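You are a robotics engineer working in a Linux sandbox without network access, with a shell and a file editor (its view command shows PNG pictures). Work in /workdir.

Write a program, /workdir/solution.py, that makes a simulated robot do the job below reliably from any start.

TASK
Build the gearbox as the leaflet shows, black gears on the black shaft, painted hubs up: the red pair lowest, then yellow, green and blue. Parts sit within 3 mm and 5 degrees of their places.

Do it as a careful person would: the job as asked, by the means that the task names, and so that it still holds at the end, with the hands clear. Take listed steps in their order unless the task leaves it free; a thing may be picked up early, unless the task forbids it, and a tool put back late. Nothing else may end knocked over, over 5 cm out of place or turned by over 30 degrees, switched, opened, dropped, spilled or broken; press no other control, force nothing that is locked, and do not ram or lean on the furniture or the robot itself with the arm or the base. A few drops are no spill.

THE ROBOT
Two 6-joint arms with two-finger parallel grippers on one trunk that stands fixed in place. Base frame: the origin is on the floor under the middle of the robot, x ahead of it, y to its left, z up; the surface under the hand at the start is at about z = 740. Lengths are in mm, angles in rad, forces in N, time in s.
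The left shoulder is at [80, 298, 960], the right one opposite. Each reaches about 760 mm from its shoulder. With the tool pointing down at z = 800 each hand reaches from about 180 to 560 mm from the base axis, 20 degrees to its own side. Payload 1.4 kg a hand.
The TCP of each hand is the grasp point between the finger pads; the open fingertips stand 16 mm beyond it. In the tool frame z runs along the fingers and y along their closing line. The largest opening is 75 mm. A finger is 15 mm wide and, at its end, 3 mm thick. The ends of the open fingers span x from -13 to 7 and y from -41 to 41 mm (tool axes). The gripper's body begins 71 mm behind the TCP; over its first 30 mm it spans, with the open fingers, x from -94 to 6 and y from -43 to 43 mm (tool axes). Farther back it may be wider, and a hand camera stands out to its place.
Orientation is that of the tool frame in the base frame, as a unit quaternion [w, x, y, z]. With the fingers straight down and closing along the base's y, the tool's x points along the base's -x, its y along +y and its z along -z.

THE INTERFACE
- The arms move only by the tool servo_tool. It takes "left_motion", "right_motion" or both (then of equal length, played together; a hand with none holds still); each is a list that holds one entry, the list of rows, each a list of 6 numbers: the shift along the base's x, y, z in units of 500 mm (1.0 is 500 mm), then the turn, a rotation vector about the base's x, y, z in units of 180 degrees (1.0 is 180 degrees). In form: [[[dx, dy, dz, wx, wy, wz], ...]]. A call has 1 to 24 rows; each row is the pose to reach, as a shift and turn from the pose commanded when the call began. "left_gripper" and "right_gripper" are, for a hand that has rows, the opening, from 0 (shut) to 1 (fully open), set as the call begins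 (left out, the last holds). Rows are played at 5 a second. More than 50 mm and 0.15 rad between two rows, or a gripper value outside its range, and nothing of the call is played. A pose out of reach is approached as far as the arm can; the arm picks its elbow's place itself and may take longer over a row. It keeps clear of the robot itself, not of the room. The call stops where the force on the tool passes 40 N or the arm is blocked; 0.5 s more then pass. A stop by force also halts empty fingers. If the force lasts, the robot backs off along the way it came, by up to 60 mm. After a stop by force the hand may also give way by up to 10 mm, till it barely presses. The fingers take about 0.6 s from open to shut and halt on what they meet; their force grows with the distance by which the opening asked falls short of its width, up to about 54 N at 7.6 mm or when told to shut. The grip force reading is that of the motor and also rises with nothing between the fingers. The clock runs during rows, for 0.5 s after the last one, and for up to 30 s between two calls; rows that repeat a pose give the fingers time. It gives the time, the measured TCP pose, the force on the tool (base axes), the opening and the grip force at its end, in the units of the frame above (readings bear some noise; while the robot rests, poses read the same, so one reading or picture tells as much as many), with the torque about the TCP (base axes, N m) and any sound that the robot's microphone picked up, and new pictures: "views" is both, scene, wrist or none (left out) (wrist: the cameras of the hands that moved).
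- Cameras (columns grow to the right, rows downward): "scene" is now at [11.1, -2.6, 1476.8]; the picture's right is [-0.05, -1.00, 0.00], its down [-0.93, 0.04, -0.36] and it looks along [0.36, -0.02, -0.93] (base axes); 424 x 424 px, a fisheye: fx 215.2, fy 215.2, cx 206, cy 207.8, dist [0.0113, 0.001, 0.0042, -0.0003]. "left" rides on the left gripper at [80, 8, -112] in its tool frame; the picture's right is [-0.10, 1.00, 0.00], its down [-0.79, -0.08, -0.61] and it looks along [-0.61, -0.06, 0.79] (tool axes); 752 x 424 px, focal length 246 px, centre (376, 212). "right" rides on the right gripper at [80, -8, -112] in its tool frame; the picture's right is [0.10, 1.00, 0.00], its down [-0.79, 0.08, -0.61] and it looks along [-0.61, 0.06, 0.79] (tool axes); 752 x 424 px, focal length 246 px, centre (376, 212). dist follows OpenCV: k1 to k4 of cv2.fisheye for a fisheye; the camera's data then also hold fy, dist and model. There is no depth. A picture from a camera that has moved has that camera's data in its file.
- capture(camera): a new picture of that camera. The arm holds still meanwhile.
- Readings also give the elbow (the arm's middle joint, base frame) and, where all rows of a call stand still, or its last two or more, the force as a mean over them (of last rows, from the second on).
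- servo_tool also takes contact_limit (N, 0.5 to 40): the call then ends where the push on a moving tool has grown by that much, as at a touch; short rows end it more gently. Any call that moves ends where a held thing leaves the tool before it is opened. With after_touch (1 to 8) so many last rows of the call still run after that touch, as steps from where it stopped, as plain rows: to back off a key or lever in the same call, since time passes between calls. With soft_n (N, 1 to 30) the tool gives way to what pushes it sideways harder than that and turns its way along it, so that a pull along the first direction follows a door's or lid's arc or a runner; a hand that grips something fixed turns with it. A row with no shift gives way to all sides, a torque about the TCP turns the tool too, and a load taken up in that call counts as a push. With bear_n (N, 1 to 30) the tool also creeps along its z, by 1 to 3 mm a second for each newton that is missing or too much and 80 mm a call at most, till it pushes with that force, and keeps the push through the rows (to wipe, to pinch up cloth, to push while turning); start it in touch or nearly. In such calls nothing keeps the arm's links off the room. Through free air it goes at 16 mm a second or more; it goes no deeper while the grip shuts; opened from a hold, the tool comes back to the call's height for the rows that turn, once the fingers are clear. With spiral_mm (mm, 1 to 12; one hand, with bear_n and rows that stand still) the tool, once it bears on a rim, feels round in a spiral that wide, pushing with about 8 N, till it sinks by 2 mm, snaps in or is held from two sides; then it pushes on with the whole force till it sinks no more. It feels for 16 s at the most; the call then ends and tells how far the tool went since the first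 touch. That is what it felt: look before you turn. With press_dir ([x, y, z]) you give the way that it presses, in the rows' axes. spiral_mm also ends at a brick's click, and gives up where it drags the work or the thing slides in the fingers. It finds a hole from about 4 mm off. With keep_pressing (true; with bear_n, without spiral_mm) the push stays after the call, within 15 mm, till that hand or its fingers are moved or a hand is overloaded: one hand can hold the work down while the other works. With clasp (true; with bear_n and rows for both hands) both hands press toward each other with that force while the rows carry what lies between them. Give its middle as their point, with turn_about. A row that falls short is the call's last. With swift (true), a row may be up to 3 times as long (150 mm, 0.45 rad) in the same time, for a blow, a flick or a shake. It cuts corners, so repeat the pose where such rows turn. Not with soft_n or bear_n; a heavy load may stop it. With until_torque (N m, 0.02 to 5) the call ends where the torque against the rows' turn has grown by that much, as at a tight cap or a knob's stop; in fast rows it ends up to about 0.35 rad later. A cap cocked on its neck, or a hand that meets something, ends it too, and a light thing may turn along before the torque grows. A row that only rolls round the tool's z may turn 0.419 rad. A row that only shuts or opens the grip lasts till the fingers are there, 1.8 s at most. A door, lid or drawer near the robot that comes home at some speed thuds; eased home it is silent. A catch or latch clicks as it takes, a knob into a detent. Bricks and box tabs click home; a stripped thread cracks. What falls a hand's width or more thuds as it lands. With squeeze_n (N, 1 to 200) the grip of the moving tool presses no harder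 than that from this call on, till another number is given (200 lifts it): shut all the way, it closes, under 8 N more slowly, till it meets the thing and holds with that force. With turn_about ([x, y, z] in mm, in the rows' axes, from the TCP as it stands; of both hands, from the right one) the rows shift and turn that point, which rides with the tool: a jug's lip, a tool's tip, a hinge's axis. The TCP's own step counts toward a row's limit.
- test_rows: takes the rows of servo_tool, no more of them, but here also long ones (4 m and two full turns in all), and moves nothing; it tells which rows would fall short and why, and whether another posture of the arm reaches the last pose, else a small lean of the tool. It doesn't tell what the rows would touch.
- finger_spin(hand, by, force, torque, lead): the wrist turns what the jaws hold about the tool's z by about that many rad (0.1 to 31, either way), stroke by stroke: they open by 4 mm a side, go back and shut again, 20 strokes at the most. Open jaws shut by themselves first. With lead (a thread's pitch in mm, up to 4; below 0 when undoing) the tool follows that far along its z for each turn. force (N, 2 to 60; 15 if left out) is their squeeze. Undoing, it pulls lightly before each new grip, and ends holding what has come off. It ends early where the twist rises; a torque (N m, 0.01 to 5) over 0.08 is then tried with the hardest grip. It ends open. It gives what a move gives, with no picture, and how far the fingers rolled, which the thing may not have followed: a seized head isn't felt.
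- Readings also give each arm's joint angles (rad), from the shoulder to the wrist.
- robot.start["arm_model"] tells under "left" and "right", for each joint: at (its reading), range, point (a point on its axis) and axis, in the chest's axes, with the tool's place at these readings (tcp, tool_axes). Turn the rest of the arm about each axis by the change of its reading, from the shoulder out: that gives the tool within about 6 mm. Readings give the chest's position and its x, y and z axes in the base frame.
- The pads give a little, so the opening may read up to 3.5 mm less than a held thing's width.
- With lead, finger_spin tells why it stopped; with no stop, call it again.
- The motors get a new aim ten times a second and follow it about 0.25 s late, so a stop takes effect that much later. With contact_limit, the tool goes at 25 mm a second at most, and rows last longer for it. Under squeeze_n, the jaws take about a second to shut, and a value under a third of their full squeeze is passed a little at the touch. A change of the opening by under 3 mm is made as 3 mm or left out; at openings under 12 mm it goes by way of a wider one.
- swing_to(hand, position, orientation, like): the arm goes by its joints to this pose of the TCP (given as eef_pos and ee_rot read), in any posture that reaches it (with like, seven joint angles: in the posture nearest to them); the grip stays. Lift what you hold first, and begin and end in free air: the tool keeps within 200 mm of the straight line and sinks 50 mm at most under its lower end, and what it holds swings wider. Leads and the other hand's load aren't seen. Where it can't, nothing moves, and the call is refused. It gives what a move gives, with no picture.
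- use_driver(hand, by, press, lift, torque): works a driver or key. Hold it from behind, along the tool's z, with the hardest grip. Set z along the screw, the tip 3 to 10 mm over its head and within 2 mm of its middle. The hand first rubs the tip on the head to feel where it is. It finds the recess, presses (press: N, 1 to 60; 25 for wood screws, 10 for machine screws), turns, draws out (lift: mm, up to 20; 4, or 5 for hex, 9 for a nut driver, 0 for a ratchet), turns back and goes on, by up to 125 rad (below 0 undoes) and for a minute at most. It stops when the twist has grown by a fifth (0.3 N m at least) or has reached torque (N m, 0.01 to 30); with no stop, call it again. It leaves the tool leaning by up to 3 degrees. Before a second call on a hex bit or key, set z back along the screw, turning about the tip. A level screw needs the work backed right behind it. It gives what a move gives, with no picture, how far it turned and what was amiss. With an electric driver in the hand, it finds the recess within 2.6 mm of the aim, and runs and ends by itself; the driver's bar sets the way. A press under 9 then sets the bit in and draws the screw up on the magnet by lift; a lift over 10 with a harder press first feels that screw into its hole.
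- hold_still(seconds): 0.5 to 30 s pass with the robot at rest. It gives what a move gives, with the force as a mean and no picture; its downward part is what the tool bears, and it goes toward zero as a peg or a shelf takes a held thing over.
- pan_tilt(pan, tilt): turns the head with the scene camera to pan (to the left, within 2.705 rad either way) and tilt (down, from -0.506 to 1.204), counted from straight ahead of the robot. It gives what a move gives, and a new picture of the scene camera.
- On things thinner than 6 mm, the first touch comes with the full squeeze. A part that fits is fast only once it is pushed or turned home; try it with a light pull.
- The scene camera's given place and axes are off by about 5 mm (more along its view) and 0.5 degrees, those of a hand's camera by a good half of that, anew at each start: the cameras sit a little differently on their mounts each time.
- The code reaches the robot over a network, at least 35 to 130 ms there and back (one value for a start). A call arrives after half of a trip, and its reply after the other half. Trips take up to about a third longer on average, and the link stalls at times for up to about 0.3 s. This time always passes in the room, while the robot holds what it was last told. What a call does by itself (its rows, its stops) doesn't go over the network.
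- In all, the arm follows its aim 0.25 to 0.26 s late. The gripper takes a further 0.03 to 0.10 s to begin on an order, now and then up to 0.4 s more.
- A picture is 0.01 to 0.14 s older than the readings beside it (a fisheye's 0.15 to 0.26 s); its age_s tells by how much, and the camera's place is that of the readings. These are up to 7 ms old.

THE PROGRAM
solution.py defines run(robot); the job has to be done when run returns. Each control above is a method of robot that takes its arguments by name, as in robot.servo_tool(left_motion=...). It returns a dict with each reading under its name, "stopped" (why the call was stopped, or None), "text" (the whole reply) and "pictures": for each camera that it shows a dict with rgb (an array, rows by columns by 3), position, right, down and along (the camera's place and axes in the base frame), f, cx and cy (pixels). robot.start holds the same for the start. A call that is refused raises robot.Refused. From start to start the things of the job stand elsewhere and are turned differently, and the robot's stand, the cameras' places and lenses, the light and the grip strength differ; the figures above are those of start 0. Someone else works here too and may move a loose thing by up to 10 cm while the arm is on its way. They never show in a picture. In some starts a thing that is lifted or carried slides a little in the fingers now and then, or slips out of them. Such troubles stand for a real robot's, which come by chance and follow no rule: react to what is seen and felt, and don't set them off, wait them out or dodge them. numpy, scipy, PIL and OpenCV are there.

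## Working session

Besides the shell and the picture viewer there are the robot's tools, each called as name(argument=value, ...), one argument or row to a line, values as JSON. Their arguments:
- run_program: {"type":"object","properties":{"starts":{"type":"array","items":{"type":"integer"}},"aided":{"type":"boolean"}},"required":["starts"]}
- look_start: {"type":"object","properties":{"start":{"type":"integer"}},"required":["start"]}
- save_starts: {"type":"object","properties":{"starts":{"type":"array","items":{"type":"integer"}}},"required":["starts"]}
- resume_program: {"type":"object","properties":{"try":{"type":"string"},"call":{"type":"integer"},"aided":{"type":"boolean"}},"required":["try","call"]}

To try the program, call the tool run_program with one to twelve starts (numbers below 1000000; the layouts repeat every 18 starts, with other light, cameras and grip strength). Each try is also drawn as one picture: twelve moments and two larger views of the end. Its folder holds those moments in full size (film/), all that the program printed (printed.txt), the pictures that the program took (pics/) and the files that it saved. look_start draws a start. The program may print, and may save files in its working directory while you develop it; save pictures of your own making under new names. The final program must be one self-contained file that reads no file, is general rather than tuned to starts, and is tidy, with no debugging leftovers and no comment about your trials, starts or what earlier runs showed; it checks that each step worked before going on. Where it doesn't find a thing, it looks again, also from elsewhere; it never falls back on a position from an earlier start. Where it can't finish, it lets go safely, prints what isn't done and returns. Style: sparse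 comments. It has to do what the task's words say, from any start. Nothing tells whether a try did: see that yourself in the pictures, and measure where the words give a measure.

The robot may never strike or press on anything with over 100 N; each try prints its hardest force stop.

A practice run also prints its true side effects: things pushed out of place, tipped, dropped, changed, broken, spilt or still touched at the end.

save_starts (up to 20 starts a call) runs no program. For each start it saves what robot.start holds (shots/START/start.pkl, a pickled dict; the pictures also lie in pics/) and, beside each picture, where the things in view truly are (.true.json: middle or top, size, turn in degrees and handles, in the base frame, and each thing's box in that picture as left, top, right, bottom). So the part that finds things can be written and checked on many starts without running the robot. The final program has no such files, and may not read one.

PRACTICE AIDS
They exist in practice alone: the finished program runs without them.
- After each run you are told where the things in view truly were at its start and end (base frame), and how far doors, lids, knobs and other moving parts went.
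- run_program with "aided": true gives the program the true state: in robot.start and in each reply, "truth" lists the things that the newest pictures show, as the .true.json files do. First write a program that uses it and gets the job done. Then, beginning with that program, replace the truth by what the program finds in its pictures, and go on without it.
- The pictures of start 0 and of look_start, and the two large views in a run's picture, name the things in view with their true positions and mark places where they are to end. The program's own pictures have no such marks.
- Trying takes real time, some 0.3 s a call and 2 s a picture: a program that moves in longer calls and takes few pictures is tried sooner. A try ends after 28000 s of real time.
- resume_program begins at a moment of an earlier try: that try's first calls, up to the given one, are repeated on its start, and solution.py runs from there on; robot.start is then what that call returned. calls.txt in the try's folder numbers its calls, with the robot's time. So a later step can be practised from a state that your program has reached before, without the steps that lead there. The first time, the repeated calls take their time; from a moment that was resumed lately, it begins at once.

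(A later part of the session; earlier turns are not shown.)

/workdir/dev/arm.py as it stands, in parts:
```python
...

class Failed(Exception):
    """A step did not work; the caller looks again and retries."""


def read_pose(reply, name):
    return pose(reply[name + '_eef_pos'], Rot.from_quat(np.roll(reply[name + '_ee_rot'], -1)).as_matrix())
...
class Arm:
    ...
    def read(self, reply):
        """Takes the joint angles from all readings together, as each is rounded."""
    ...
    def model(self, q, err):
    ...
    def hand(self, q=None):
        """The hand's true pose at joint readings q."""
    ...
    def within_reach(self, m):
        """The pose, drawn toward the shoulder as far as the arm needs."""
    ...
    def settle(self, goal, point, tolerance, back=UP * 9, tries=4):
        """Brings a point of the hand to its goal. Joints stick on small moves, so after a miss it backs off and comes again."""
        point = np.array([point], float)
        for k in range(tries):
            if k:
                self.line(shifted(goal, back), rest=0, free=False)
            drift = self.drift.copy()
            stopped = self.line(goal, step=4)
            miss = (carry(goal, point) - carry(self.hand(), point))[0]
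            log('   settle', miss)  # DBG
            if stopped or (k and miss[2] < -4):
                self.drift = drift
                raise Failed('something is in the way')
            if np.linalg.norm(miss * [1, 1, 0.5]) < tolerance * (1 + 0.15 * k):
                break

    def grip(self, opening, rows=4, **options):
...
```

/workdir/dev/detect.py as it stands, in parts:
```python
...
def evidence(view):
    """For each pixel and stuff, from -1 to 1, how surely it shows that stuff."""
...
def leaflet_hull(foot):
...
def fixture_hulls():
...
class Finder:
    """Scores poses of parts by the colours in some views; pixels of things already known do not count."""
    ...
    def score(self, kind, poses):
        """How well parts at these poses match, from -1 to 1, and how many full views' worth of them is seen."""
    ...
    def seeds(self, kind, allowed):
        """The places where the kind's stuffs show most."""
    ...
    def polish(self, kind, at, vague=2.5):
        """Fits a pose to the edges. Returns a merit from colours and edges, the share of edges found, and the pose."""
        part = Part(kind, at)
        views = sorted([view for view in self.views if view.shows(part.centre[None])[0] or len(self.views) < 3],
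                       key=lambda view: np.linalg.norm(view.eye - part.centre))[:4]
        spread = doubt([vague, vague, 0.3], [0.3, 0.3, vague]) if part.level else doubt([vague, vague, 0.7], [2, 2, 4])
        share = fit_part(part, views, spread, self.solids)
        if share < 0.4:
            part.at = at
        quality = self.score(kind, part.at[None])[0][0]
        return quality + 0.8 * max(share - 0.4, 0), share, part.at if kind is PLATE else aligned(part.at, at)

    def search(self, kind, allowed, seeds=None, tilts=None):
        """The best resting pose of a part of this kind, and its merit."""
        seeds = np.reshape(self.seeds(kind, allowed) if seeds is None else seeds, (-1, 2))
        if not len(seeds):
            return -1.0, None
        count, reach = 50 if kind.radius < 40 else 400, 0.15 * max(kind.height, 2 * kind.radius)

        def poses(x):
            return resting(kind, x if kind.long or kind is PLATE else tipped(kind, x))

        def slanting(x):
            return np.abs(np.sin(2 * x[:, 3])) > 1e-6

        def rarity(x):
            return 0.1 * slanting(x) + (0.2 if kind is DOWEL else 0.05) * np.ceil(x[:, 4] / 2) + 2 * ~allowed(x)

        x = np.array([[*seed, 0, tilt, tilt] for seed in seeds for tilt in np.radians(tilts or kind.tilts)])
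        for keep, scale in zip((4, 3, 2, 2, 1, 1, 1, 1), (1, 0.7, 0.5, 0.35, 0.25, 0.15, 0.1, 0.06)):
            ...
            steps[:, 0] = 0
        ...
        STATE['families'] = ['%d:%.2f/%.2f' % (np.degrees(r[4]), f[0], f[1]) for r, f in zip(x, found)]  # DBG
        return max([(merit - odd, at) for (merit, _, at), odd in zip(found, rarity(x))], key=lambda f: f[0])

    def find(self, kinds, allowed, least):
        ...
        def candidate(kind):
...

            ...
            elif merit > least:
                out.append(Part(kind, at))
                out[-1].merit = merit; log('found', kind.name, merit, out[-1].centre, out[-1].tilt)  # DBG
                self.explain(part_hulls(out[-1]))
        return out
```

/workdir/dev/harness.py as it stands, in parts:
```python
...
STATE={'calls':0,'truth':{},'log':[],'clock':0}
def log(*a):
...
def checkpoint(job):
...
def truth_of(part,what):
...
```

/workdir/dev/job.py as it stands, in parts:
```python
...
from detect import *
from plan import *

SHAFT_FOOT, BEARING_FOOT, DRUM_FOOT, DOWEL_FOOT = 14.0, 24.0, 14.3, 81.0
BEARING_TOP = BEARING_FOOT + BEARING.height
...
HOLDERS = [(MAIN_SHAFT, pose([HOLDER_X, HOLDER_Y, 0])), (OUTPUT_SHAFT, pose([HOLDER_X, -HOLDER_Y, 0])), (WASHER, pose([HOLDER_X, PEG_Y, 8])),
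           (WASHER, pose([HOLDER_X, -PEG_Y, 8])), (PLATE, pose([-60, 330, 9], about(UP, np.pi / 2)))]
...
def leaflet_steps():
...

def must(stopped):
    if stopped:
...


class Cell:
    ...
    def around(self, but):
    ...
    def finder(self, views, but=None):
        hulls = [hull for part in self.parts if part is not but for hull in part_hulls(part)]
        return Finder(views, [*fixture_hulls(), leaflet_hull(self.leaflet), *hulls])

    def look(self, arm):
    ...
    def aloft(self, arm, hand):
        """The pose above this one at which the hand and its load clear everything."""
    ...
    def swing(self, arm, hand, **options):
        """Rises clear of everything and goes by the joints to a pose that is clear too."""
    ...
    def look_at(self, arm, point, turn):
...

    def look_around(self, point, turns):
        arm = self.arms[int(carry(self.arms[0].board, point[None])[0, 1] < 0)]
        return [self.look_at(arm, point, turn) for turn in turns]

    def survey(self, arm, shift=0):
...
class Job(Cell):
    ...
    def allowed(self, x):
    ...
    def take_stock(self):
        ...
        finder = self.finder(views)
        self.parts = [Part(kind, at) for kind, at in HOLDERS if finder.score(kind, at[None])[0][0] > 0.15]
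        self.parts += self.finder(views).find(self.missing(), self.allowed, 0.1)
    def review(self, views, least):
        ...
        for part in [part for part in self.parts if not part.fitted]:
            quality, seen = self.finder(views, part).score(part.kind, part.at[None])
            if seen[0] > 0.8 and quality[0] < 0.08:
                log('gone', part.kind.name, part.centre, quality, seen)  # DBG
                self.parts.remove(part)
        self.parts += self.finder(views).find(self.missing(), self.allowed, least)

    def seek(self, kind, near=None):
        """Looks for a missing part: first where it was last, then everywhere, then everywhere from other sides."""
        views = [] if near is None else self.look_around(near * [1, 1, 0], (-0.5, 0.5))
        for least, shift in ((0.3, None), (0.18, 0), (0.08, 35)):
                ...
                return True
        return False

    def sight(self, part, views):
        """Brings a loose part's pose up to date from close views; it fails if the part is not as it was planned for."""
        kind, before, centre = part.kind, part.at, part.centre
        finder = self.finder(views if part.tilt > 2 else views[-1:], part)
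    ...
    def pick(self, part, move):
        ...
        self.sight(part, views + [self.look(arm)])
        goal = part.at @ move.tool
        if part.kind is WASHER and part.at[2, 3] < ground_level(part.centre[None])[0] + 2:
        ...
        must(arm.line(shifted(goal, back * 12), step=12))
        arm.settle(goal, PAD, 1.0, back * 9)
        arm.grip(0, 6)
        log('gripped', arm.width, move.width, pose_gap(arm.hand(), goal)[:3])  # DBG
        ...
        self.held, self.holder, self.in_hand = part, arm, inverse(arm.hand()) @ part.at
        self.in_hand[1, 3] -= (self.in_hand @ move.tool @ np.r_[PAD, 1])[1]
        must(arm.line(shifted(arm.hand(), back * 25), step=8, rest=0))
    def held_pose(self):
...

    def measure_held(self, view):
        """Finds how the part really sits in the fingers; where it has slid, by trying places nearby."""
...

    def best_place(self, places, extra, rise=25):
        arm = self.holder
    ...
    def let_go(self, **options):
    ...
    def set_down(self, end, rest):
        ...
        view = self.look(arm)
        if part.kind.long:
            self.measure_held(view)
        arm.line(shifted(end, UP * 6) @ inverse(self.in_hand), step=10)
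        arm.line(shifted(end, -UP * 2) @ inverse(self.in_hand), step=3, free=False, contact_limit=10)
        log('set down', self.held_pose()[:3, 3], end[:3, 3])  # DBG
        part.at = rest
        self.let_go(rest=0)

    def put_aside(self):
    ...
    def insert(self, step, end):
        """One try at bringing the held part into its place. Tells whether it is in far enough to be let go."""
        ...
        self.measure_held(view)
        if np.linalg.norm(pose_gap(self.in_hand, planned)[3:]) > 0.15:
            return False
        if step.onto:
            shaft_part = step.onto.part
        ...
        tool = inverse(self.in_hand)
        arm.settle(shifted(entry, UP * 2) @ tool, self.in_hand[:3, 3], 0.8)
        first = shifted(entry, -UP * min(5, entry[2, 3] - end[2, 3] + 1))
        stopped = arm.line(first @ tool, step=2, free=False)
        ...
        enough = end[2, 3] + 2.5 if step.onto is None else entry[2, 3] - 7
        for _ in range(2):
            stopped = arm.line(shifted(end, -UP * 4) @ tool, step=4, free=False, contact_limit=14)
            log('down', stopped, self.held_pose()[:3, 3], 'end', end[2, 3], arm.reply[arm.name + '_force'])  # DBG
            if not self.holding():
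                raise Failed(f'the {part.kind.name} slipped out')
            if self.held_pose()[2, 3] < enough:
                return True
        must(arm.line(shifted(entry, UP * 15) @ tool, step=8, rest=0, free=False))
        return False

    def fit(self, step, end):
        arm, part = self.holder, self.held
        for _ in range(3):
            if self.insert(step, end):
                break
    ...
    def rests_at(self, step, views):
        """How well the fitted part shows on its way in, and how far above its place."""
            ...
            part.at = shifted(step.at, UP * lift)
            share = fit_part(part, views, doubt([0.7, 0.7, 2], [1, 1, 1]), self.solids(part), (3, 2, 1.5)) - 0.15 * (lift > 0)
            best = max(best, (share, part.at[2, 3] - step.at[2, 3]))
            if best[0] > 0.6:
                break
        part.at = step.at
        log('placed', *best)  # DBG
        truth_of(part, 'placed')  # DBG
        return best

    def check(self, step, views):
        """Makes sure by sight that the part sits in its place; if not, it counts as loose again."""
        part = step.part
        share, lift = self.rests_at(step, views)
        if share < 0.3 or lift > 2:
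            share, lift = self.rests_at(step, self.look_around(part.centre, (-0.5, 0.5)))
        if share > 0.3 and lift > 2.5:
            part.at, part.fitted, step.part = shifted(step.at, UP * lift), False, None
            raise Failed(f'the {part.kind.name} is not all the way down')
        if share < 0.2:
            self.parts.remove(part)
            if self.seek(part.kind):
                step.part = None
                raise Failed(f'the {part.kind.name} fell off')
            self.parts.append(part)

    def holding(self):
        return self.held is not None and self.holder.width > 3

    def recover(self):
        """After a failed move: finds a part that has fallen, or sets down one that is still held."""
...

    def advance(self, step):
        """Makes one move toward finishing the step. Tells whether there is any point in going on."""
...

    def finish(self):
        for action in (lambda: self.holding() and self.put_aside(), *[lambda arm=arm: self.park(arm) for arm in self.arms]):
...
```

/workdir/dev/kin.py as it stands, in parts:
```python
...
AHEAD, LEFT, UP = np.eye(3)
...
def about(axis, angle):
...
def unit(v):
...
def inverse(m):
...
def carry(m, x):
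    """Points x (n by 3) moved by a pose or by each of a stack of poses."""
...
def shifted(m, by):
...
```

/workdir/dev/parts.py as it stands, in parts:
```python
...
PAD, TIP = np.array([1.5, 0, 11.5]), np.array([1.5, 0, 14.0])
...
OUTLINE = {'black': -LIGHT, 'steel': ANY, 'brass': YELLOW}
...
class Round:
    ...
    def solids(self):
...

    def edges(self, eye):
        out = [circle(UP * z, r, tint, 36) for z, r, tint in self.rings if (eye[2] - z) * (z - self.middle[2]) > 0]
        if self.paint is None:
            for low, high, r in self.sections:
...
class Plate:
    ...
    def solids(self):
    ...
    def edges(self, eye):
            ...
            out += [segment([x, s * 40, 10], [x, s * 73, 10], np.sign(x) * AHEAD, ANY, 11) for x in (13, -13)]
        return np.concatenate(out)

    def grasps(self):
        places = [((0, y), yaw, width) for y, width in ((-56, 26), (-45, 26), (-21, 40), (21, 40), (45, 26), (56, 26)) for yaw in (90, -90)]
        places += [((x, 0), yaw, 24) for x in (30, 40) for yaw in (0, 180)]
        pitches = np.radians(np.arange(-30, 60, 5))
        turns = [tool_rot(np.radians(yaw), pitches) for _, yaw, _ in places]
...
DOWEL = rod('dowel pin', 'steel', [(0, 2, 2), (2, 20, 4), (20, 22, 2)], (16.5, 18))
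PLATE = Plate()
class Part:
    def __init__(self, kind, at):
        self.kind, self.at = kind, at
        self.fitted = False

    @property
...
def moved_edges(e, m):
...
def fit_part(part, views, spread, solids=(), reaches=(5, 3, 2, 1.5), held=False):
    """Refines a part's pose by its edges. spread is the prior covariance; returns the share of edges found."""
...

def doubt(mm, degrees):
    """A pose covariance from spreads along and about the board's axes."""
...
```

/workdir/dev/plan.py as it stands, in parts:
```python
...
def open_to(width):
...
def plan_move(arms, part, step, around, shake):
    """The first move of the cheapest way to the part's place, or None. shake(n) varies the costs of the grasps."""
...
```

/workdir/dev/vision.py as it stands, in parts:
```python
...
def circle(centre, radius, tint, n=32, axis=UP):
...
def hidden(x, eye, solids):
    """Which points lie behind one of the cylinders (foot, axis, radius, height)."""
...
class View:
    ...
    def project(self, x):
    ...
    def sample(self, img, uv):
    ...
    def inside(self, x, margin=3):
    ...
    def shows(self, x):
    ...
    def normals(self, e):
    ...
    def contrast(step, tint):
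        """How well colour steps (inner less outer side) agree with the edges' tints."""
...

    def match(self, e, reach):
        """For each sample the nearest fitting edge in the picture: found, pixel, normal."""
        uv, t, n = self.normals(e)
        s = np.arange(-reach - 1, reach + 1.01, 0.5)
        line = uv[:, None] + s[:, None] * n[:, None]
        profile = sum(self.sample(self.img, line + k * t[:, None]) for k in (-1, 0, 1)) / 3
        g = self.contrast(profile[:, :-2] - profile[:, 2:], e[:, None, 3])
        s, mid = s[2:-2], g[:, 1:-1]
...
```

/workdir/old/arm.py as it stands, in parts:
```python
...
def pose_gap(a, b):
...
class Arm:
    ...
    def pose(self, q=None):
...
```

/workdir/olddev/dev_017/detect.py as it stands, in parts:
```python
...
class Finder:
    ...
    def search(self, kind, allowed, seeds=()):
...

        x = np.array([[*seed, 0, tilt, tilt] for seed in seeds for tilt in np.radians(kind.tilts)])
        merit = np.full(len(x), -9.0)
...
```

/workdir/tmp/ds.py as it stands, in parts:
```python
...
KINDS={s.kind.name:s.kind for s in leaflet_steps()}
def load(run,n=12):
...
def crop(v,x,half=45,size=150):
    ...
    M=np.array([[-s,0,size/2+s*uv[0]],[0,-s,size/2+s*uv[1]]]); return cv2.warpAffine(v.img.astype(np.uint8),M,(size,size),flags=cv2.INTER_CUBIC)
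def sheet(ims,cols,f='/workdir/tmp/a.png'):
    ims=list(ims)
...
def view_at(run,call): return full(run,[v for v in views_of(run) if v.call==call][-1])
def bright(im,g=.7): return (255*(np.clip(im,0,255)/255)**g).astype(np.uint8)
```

```bash
cd /workdir; python3 - <<'E'
import sys; sys.path.insert(0,'/workdir/tmp')
from ds import *
run='017_start23'; v=view_at(run,500); x=np.array([122,-15,11.])
w=copy.copy(v); w.img=np.repeat((evidence(v)[...,STUFFS.index('steel'),None].astype(np.float32)+1)*127,3,-1)
a=bright(v.img)[::-1,::-1][124:,176:576]
cv2.imwrite('tmp/a.png',np.hstack([a,bright(crop(v,x,25,300)),crop(w,x,25,300)])[...,::-1])
E
```

```text
(no output)
```

View /workdir/tmp/a.png

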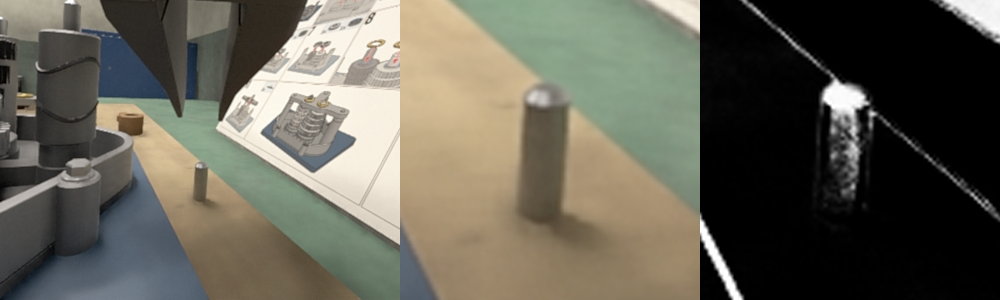

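```bash
cd /workdir; python3 - <<'E'
p='dev/vision.py'; s=open(p).read()
s=s.replace('''    def match(self, e, reach):
        """For each sample the nearest fitting edge in the picture: found, pixel, normal."""
        uv, t, n = self.normals(e)
        s = np.arange(-reach - 1, reach + 1.01, 0.5)
        line = uv[:, None] + s[:, None] * n[:, None]
        profile = sum(self.sample(self.img, line + k * t[:, None]) for k in (-1, 0, 1)) / 3
''','''    def profiles(self, e, s):
        """The colours at offsets s (pixels) across each edge sample."""
        uv, t, n = self.normals(e)
        line = uv[:, None] + s[:, None] * n[:, None]
        return sum(self.sample(self.img, line + k * t[:, None]) for k in (-1, 0, 1)) / 3, uv, n

    def strength(self, e):
        """Up to 1, how strong an edge the picture has at each sample."""
        profile = self.profiles(e, np.arange(-1.25, 1.3, 0.5))[0]
        inner, outer = profile[:, :-3], profile[:, 3:]
        return np.tanh(4 * self.contrast(inner - outer, e[:, None, 3]) / (np.minimum(inner, outer).mean(-1) + 25)).max(1)

    def match(self, e, reach):
        """For each sample the nearest fitting edge in the picture: found, pixel, normal."""
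        s = np.arange(-reach - 1, reach + 1.01, 0.5)
        profile, uv, n = self.profiles(e, s)
''')
open(p,'w').write(s)

p='dev/parts.py'; s=open(p).read()
s=s.replace('''    def edges(self, eye):
        out = [circle(UP * z, r, tint, 36) for z, r, tint in self.rings if (eye[2] - z) * (z - self.middle[2]) > 0]
''','''    def marks(self, eye):
        return [circle(UP * z, r, tint, 36) for z, r, tint in self.rings if (eye[2] - z) * (z - self.middle[2]) > 0]

    def rims(self, eye):
        """The edges that tell the part's height."""
        bodies = self.sections[:1] if self.paint else self.sections
        return np.concatenate([circle(UP * z, r - 0.6 * bool(self.paint), OUTLINE[self.stuff], 40) for *ends, r in bodies for z in ends]
                              + self.marks(eye))

    def edges(self, eye):
        out = self.marks(eye)
''')
s=s.replace('''        return np.concatenate(out)

    def grasps(self):
        places''','''        return np.concatenate(out)

    rims = edges

    def grasps(self):
        places''')
s=s.replace('''    def __init__(self, kind, at):
        self.kind, self.at = kind, at
        self.fitted = False
''','''    """A part at a pose that is known within `vague` mm. It is `studied` once it has been found in views of its own."""

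    def __init__(self, kind, at, vague=2.5):
        self.kind, self.at, self.vague = kind, at, vague
        self.fitted = self.studied = self.doubted = False
''')
s=s.replace('''def doubt(mm''','''def facing_edges(part, view, model, solids=()):
    e = moved_edges(model(carry(inverse(part.at), view.eye[None])[0]), part.at)
    return e[view.inside(e[:, 0]) & ~hidden(e[:, 0], view.eye, [*part.solids(), *solids])]


def clarity(part, views, solids):
    """How strongly, on average, the part's edges show."""
    found = [view.strength(e[view.shows(e[:, 0])]) for view in views for e in [facing_edges(part, view, part.kind.edges, solids)]]
    return np.concatenate(found).sum() / (sum(map(len, found)) + 3)


def slide_scores(part, view, slides):
    """How well the part's rims show with the part lower by each of these lengths."""
    e = facing_edges(part, view, part.kind.rims)
    uv, _, n = view.normals(e)
    weight = np.sum((view.project(e[:, 0] + UP) - uv) * n, 1) ** 2
    return np.array([view.strength(moved_edges(e, pose(-UP * s))) @ weight for s in slides]) / (weight.sum() + 1e-6)


def doubt(mm''')
open(p,'w').write(s)

p='dev/detect.py'; s=open(p).read()
s=s.replace('''        def rarity(x):
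            return 0.1 * slanting(x) + (0.2 if kind is DOWEL else 0.05) * np.ceil(x[:, 4] / 2) + 2 * ~allowed(x)
''','''        def rarity(x):
            return 0.1 * slanting(x) + 0.15 * (kind is DOWEL) * (x[:, 4] > 1) + 2 * ~allowed(x)
''')
s=s.replace('''        return max([(merit - odd, at) for (merit, _, at), odd in zip(found, rarity(x))], key=lambda f: f[0])
''','''        merit = np.array([f[0] for f in found]) - rarity(x)
        best = np.argmax(merit - 0.05 * (x[:, 4] > 1) - 0.1 * (x[:, 4] > 2))
        return merit[best], found[best][2]
''')
s=s.replace("def search(self, kind, allowed, seeds=None, tilts=None):","def search(self, kind, allowed, hint=()):")
s=s.replace("seeds = np.reshape(self.seeds(kind, allowed) if seeds is None else seeds, (-1, 2))","seeds = np.r_[self.seeds(kind, allowed), np.reshape(hint, (-1, 2))]")
s=s.replace("np.radians(tilts or kind.tilts)","np.radians(kind.tilts)")
s=s.replace('''                out.append(Part(kind, at))
''','''                out.append(Part(kind, at))
                out[-1].doubted = merit < 0.4 or out[-1].tilt > 2
''')
s=s.replace('''        share = fit_part(part, views, spread, self.solids)
''','''        share = fit_part(part, views, spread, self.solids, (7, 5, 3, 2, 1.5) if vague > 1 else (3, 2, 1.5))
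''')
open(p,'w').write(s)

p='dev/arm.py'; s=open(p).read()
s=s.replace('''"""Brings a point of the hand to its goal. Joints stick on small moves, so after a miss it backs off and comes again."""''',
'''"""Brings a point of the hand to its goal, and tells whether the way was free.

        Joints stick on small moves, so after a miss it backs off and comes again.
        """''')
s=s.replace('''                raise Failed('something is in the way')
            if np.linalg.norm(miss * [1, 1, 0.5]) < tolerance * (1 + 0.15 * k):
                break
''','''                return False
            if np.linalg.norm(miss * [1, 1, 0.5]) < tolerance * (1 + 0.15 * k):
                break
        return True
''')
s=s.replace('''class Failed(Exception):
    """A step did not work; the caller looks again and retries."""


''','')
open(p,'w').write(s)

p='dev/job.py'; s=open(p).read()
s=s.replace('''def must(stopped):''','''class Failed(Exception):
    """A move did not work; the job looks again and retries."""


def must(stopped):''')
s=s.replace("return Finder(views, [*fixture_hulls(), leaflet_hull(self.leaflet), *hulls])","return Finder(views, [*fixture_hulls(), leaflet_hull(self.leaflet), *hulls], self.solids(but))")
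s=s.replace('''    def look_around(self, point, turns):
        arm = self.arms[int(carry(self.arms[0].board, point[None])[0, 1] < 0)]
        return [self.look_at(arm, point, turn) for turn in turns]
''','''    def look_around(self, point):
        arm = self.arms[int(carry(self.arms[0].board, point[None])[0, 1] < 0)]
        return [self.look_at(arm, point + LEFT * arm.side * y, -0.003 * arm.side * y) for y in (-90, 10, 110)]
''')
s=s.replace("self.parts = [Part(kind, at) for kind, at in HOLDERS if finder.score(kind, at[None])[0][0] > 0.15]","self.parts = [Part(kind, at, 0.4) for kind, at in HOLDERS if finder.polish(kind, at, 0.4)[0] > 0.15]")
s=s.replace("self.look_around(near * [1, 1, 0], (-0.5, 0.5))","self.look_around(near * [1, 1, 0])")
s=s.replace('''            quality, seen = self.finder(views, part).score(part.kind, part.at[None])
            if seen[0] > 0.8 and quality[0] < 0.08:
                log('gone', part.kind.name, part.centre, quality, seen)  # DBG
                self.parts.remove(part)
''','''            finder = self.finder(views, part)
            if finder.score(part.kind, part.at[None])[1][0] > 0.8 and finder.polish(part.kind, part.at, part.vague)[0] < 0:
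                log('gone', part.kind.name, part.centre)  # DBG
                self.parts.remove(part)
''')
a=s.index("    def sight(self"); b=s.index("        goal = part.at @ move.tool")
s=s[:a]+'''    def study(self, part):
        """Finds a loose part anew in views of its own, all round the place where it was thought to be."""
        kind, centre = part.kind, part.centre
        finder = self.finder(self.look_around(centre), part)
        merit, share, at = finder.polish(kind, part.at, part.vague)
        log('   believed', merit, share, Part(kind, at).centre, Part(kind, at).tilt)  # DBG
        if merit < 0.7 and (share < 0.6 or merit < 0.2):
            other = finder.search(kind, lambda x: self.allowed(x) & (np.linalg.norm(x[..., :2] - centre[:2], axis=-1) < 125), centre[:2])
            log('   search', other[0], Part(kind, other[1]).centre, Part(kind, other[1]).tilt, *STATE['families'])  # DBG
            if other[0] > merit + (0.25 if part.vague < 1 else -0.1):
                (merit, at), part.vague = other, 2.5
        part.at, part.studied, part.doubted = at, True, False
        truth_of(part, 'studied')  # DBG
        if merit < 0.1:
            self.parts.remove(part)
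            self.decoys.append(centre)
            raise Failed(f'the {kind.name} is not where it was seen')

    def sight(self, part, view):
        """Refines a loose part's pose in a close view; it fails if the part does not show there."""
        finder = self.finder([view], part)
        merit, share, at = finder.polish(part.kind, part.at, part.vague)
        log('   sight', merit, 'share', share, 'seen', finder.score(part.kind, at[None])[1][0], Part(part.kind, at).centre - part.centre)  # DBG
        if share < 0.58 and merit < (-0.35 if part.studied else 0.2) and finder.score(part.kind, at[None])[1][0] > 0.15:
            raise Failed(f'the {part.kind.name} has moved')
        if share > 0.58 or merit > 0.2:
            part.at = at

    def pick(self, part, move):
        arm, part.at, part.doubted = move.arm, move.start, True
        self.swing(arm, self.aloft(arm, part.at @ move.tool), views='wrist', opening=open_to(move.width))
        self.sight(part, self.look(arm))
        must(arm.line(arm.within_reach(shifted(part.at @ move.tool, UP * 35)), views='wrist'))
        self.sight(part, self.look(arm))
'''+s[b:]
s=s.replace('''        arm.settle(goal, PAD, 1.0, back * 9)
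''','''        if not arm.settle(goal, PAD, 1.0, back * 9):
            raise Failed(f'the fingers did not get round the {part.kind.name}')
''')
a=s.index("    def measure_held(self"); b=s.index("    def best_place(self")
s=s[:a]+'''    def measure_held(self, view, least):
        """Finds how the part really sits in the fingers: how far it has slid down (from `least` mm on), then the rest."""
        part, slides, tries = self.held, np.arange(least, 16.1, 0.5), []
        for swivel in (0, -0.08, 0.08, -0.16, 0.16, -0.24, 0.24) if part.kind is PLATE else (0,):
            part.at = view.hand @ pose(PAD, about(LEFT, swivel)) @ pose(-PAD) @ self.in_hand
            scores = slide_scores(part, view, slides) + 0.08 * np.exp(-0.5 * slides ** 2) * (swivel == 0)
            tries.append((scores.max(), shifted(part.at, -UP * slides[scores.argmax()])))
        part.at = rough = max(tries, key=lambda t: t[0])[1]
        closing = view.hand[:3, 1]
        axes = np.kron(np.eye(2), np.c_[unit(np.cross(closing, rough[:3, 2])), closing, rough[:3, 2]])
        spread = doubt([0.3, 0.5, 0.7], [1, 0.2, 0.01]) if part.kind.long else doubt([1.2, 0.5, 1], [1, 2, 1])
        share = fit_part(part, [view], axes @ spread @ axes.T, reaches=(4, 3, 2, 1.5), held=True)
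        log('in hand', max(t[0] for t in tries), 'slid', (view.hand @ self.in_hand)[2, 3] - rough[2, 3], 'share', share, pose_gap(part.at, rough)[:3], np.degrees(pose_gap(part.at, rough)[3:]))  # DBG
        part.at = part.at if share > 0.3 else rough
        self.in_hand = inverse(view.hand) @ part.at
        truth_of(part, 'in hand')  # DBG

'''+s[b:]
s=s.replace("    def measure_held(self, view, least):","    def measure_held(self, view):").replace("how far it has slid down (from `least` mm on), then the rest","how far it has slid down, then the rest").replace("np.arange(least, 16.1, 0.5)","np.arange(-8 if self.held.vague > 3 else -1, 16.1, 0.5)")
s=s.replace('''        self.in_hand[1, 3] -=''','''        part.vague, part.studied = 5.0 if part.tilt > 60 else 2.5, False
        self.in_hand[1, 3] -=''')
s=s.replace('''        if part.kind.long:
            self.measure_held(view)
''','''        if rest[2, 2] > 0.9:
            self.measure_held(view)
''')
s=s.replace('''        part.at = rest
        self.let_go(rest=0)
''','''        part.at, part.vague, part.doubted = rest, 2.5, min(rest[2, 2], end[2, 2]) < 0.99
        self.let_go(rest=0)
''')
s=s.replace('''        if np.linalg.norm(pose_gap(self.in_hand, planned)[3:]) > 0.15:
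            return False
''','''        if np.linalg.norm(pose_gap(self.in_hand, planned) / [4, 4, 4, 0.12, 0.12, 0.12]) > 1:
            return False
''')
s=s.replace('''        arm.settle(shifted(entry, UP * 2) @ tool, self.in_hand[:3, 3], 0.8)
''','''        if not arm.settle(shifted(entry, UP * 2) @ tool, self.in_hand[:3, 3], 0.8):
            return False
''')
s=s.replace('''        for _ in range(3):
            if self.insert(step, end):''','''        for _ in range(4):
            if self.insert(step, end):''')
a=s.index("            share = fit_part(part, views, doubt([0.7, 0.7, 2]"); b=s.index("    def holding(self)")
s=s[:a]+'''            share = fit_part(part, views, doubt([0.7, 0.7, 2], [1, 1, 1]), self.solids(part), (3, 2, 1.5))
            best = max(best, ((share + clarity(part, views, self.solids(part))) / 2 - 0.15 * (lift > 0), part.at[2, 3] - step.at[2, 3]))
            if best[0] > 0.6:
                break
        part.at = step.at
        log('placed', *best)  # DBG
        truth_of(part, 'placed')  # DBG
        return best

    def check(self, step, views):
        """Makes sure by sight that the part sits in its place; if not, it counts as loose again."""
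        part = step.part
        sure, lift = self.rests_at(step, views)
        if sure < 0.5 or lift > 2:
            sure, lift = self.rests_at(step, self.look_around(part.centre))
        if sure > 0.35 and lift > 2.5:
            part.at, part.vague, part.fitted, step.part = shifted(step.at, UP * lift), 0.4, False, None
            part.studied, part.doubted = True, False
            raise Failed(f'the {part.kind.name} is not all the way down')
        if sure < 0.4:
            self.parts.remove(part)
            if self.seek(part.kind) or sure < 0.28:
                step.part = None
                raise Failed(f'the {part.kind.name} is not in its place')
            self.parts.append(part)

'''+s[b:]
a=s.index("    def advance(self"); b=s.index("    def finish(self)")
s=s[:a]+'''    def loose(self, kind):
        return [part for part in self.parts if part.kind is kind and not part.fitted]

    def advance(self, step):
        """Makes one move toward finishing the step."""
        if not self.loose(step.kind) and not self.seek(step.kind):
            self.decoys = []
            raise Failed(f'no {step.kind.name} is in sight')
        for part in sorted(self.loose(step.kind), key=lambda p: np.linalg.norm(p.centre - 5 * step.at[:3, 3])):
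            log('=====', step.kind.name, part.centre, part.tilt)  # DBG
            if part.doubted:
                self.study(part)
            move = plan_move(self.arms, part, step, self.around(part), lambda n: self.random.random(n) * 0.5 * max(self.mishaps - 1, 0))
            if move:
                self.pick(part, move)
                return self.fit(step, move.end) if move.rest is None else self.set_down(move.end, move.rest)
            part.doubted = True
        raise Failed(f'no {step.kind.name} can be taken')

    def build(self):
        for step in self.steps:
            self.mishaps, self.decoys = 0, []
            for _ in range(16):
                try:
                    self.recover()
                    self.advance(step)
                except (Failed, self.robot.Refused) as trouble:
                    log('FAILED', trouble)  # DBG
                    self.mishaps += 1
                checkpoint(self)  # DBG
                if step.part or self.mishaps > 8:
                    break
            if not step.part:
                return

'''+s[b:]
s=s.replace("from plan import *\n","from plan import *\nfrom harness import STATE  # DBG\n",1)
open(p,'w').write(s)
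E
cat > tmp/h2.py <<'E'
import sys; sys.path.insert(0,'/workdir/tmp')
from ds import *
builtins.log=lambda *a:None
R={}; rng=np.random.default_rng(0)
for run,c,name,f in pickle.load(open('/workdir/tmp/held.pkl','rb')):
    v=view_at(run,c); out=[]
    for s in (0,5):
        J=Job.__new__(Job); J.held=Part(KINDS[name],pose(f+UP*s)); J.in_hand=inverse(v.hand)@J.held.at; J.measure_held(v); out+=[*(J.held.at[:3,3]-f),J.held.tilt]
    R.setdefault(name if 'gear' not in name else name.split()[0]+' gear',[]).append(out)
for n,r in R.items():
    r=np.array(r); print(n,len(r),'mean',r.mean(0).round(1),'max',abs(r).max(0).round(1),'bad',(abs(r[:,2])>2.5).sum(),(abs(r[:,6])>2.5).sum())
E
python3 tmp/h2.py
```

```text
Traceback (most recent call last):
  File "/workdir/tmp/h2.py", line 8, in <module>
    J=Job.__new__(Job); J.held=Part(KINDS[name],pose(f+UP*s)); J.in_hand=inverse(v.hand)@J.held.at; J.measure_held(v); out+=[*(J.held.at[:3,3]-f),J.held.tilt]
                                                                                                    ~~~~~~~~~~~~~~^^^
  File "/workdir/dev/job.py", line 288, in measure_held
    truth_of(part, 'in hand')  # DBG
    ~~~~~~~~^^^^^^^^^^^^^^^^^
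  File "/workdir/dev/harness.py", line 44, in truth_of
    T=[t for t in r.get('truth') or [] if NAMES.get(t['name'],t['name'])==part.kind.name]
                  ^
UnboundLocalError: cannot access local variable 'r' where it is not associated with a value
```

```bash
cd /workdir; sed -i 's/^builtins.log=lambda \*a:None/builtins.log=builtins.truth_of=lambda *a:None/' tmp/h2.py; python3 tmp/h2.py
```

```text
ball bearing 12 mean [-0.1  0.   0.1  0.6 -0.1  0.   0.1  0.6] max [0.7 0.4 0.6 1.4 0.5 0.4 0.8 1.4] bad 0 0
black shaft 7 mean [ 0.1  0.2 -0.2  0.2  0.1  0.2  0.3  0.2] max [0.3 0.4 1.2 0.5 0.3 0.4 3.7 0.5] bad 0 1
silver shaft 6 mean [-0.1 -0.   0.3  0.2 -0.1 -0.   0.3  0.2] max [0.2 0.3 0.8 0.6 0.2 0.3 0.9 0.6] bad 0 0
black gear 15 mean [-0.1 -0.   0.3  0.4 -0.1 -0.1  0.5  0.4] max [0.4 0.3 1.  1.2 0.4 0.3 2.  1.2] bad 0 0
silver gear 14 mean [-0.   0.1  0.8  0.4 -0.   0.1  0.9  0.3] max [0.4 0.5 1.6 0.8 0.5 0.3 1.8 0.9] bad 0 0
thrust washer 4 mean [-0.2  0.  -0.5  1.4 -0.4 -0.1 -1.2  0.7] max [0.9 0.4 1.1 2.6 0.9 0.4 1.7 1.5] bad 0 0
dowel pin 5 mean [-0.1  0.1  0.   0.2 -0.1  0.1  1.1  0.2] max [0.1 0.2 0.3 0.3 0.2 0.3 5.  0.3] bad 0 1
shift drum 1 mean [ -0.1   0.2 -16.3   0.1  -0.3   0.3   1.2   0.1] max [ 0.1  0.2 16.3  0.1  0.3  0.3  1.2  0.1] bad 1 0
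```

```bash
cd /workdir; cat > tmp/h3.py <<'E'
import sys; sys.path.insert(0,'/workdir/tmp')
from ds import *
import dbg
ims=[]
S=np.arange(-8,17,1.)
for run,c,name,f in pickle.load(open('/workdir/tmp/held.pkl','rb')):
    if name not in sys.argv[1:]: continue
    v=view_at(run,c); p=Part(KINDS[name],pose(f)); print(name[:7],*(100*slide_scores(p,v,S)).round().astype(int))
    e=facing_edges(p,v,p.kind.rims); im=bright(v.img).copy(); im=cv2.resize(im,None,fx=2,fy=2)
    for u in v.project(e[:,0]): cv2.circle(im,tuple(np.rint(u*2+.5).astype(int).tolist()),1,(0,255,0),-1)
    u=v.project(p.centre[None])[0]*2; im=np.pad(im,((250,250),(0,0),(0,0))); ims.append(im[int(u[1]):int(u[1])+500,int(u[0])-80:int(u[0])+80][::-1,::-1])
sheet(ims[:7],len(ims[:7]))
E
python3 tmp/h3.py "shift drum" "dowel pin"
```

```text
dowel p 33 37 39 51 48 59 67 83 77 68 50 35 31 22 24 26 26 26 30 27 19 17 22 28 30
shift d 14 17 18 22 42 35 42 63 43 39 41 27 25 25 23 28 33 31 30 30 37 53 52 62 71
dowel p 55 51 55 55 55 59 61 73 62 50 51 49 43 26 22 22 22 20 19 17 22 26 22 14 19
dowel p 48 52 54 54 61 66 67 77 89 82 62 49 36 31 23 27 32 31 32 31 25 17 17 29 32
dowel p 54 59 54 64 65 71 72 80 92 85 65 49 39 37 29 33 35 31 22 19 23 33 35 33 26
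dowel p 46 43 43 59 52 51 42 49 52 41 43 40 28 26 22 26 29 30 36 37 31 19 18 30 34
```

View /workdir/tmp/a.png

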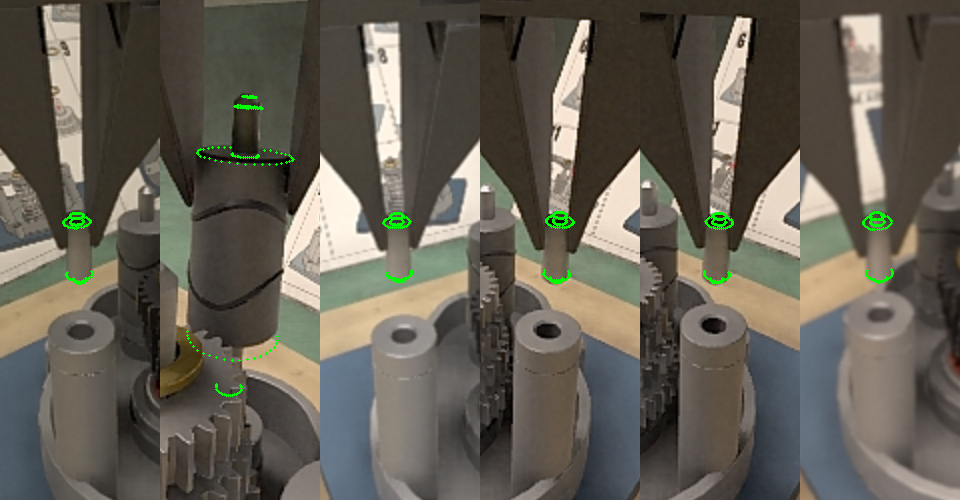

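```bash
cd /workdir; python3 - <<'E'
p='dev/parts.py'; s=open(p).read()
s=s.replace('''        return np.concatenate([circle(UP * z, r - 0.6 * bool(self.paint), OUTLINE[self.stuff], 40) for *ends, r in bodies for z in ends]
                              + self.marks(eye))''','''        rims = [circle(UP * z, r - 0.6 * bool(self.paint), OUTLINE[self.stuff], int(4 * min(r, 12))) for *ends, r in bodies for z in ends]
        return np.concatenate(rims + self.marks(eye))''')
s=s.replace('''def slide_scores(part, view, slides):''','''def slide_scores(part, view, slides, solids):''')
s=s.replace('''    return np.array([view.strength(moved_edges(e, pose(-UP * s))) @ weight for s in slides]) / (weight.sum() + 1e-6)
''','''    lower = [moved_edges(e, pose(-UP * s)) for s in slides]
    return np.array([np.where(hidden(e[:, 0], view.eye, solids), 0.3, view.strength(e)) @ weight for e in lower]) / (weight.sum() + 1e-6)
''')
open(p,'w').write(s)
p='dev/job.py'; s=open(p).read()
s=s.replace("scores = slide_scores(part, view, slides) + 0.08 * np.exp(-0.5 * slides ** 2) * (swivel == 0)","scores = slide_scores(part, view, slides, solids) + 0.08 * np.exp(-0.5 * slides ** 2) * (swivel == 0) - 0.004 * slides")
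s=s.replace('''        part, slides, tries = self.held, np.arange(-8 if self.held.vague > 3 else -1, 16.1, 0.5), []
''','''        part, solids, tries = self.held, self.solids(self.held), []
        slides = np.arange(-8 if part.vague > 3 else -1.5, 16.1, 0.5)
''')
s=s.replace("share = fit_part(part, [view], axes @ spread @ axes.T, reaches=(4, 3, 2, 1.5), held=True)","share = fit_part(part, [view], axes @ spread @ axes.T, solids, (4, 3, 2, 1.5), held=True)")
s=s.replace('''        for _ in range(2):
            stopped = arm.line(shifted(end, -UP * 4) @ tool, step=4, free=False, contact_limit=14)
            log('down', stopped, self.held_pose()[:3, 3], 'end', end[2, 3], arm.reply[arm.name + '_force'])  # DBG
            if not self.holding():
                raise Failed(f'the {part.kind.name} slipped out')
            if self.held_pose()[2, 3] < enough:
                return True
        must(arm.line(shifted(entry, UP * 15) @ tool, step=8, rest=0, free=False))
        return False
''','''        for beyond in (4, 9, 15):
            stopped = arm.line(shifted(end, -UP * beyond) @ tool, step=4, free=False, contact_limit=14)
            log('down', stopped, self.held_pose()[:3, 3], 'end', end[2, 3], arm.reply[arm.name + '_force'])  # DBG
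            if not self.holding():
                raise Failed(f'the {part.kind.name} slipped out')
            height = self.held_pose()[2, 3]
            if height < enough and (step.slide or stopped or height > end[2, 3] - beyond + 1.5):
                break
        if height > enough:
            must(arm.line(shifted(entry, UP * 15) @ tool, step=8, rest=0, free=False))
        return height < enough
''')
open(p,'w').write(s)
E
cat > tmp/h2.py <<'E'
import sys; sys.path.insert(0,'/workdir/tmp')
from ds import *
builtins.log=builtins.truth_of=lambda *a:None
R={}; rng=np.random.default_rng(0)
for run,c,name,f in pickle.load(open('/workdir/tmp/held.pkl','rb')):
    v=view_at(run,c); out=[]; S=leaflet_steps(); i=[s.kind.name for s in S].index(name)
    for s in (0,5,11):
        J=Job.__new__(Job); J.parts=[Part(q.kind,q.at) for q in S[:i]]; J.held=Part(KINDS[name],pose(f+UP*s)); J.in_hand=inverse(v.hand)@J.held.at; J.measure_held(v); out+=[J.held.at[2,3]-f[2]]
    R.setdefault(name if 'gear' not in name else name.split()[0]+' gear',[]).append(out)
for n,r in R.items():
    r=np.array(r); print(n,len(r),'mean',r.mean(0).round(1),'max',abs(r).max(0).round(1),'bad',(abs(r)>2.5).sum(0))
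E
python3 tmp/h2.py
```

```text
ball bearing 12 mean [0.1 0.1 1.1] max [ 0.6  0.8 11.5] bad [0 0 1]
black shaft 7 mean [0.2 0.6 0.6] max [0.7 3.7 3.7] bad [0 1 1]
silver shaft 6 mean [0.3 0.3 0.3] max [0.9 0.9 0.9] bad [0 0 0]
black gear 15 mean [0.4 0.5 0.5] max [1. 2. 2.] bad [0 0 0]
silver gear 14 mean [0.8 0.9 0.9] max [1.8 2.1 2.1] bad [0 0 0]
thrust washer 4 mean [-0.5  0.9 -0.9] max [1.1 5.5 1.7] bad [0 1 0]
dowel pin 5 mean [0.  1.3 1.3] max [0.3 5.  5. ] bad [0 1 1]
shift drum 1 mean [1.2 1.2 1.2] max [1.2 1.2 1.2] bad [0 0 0]
```

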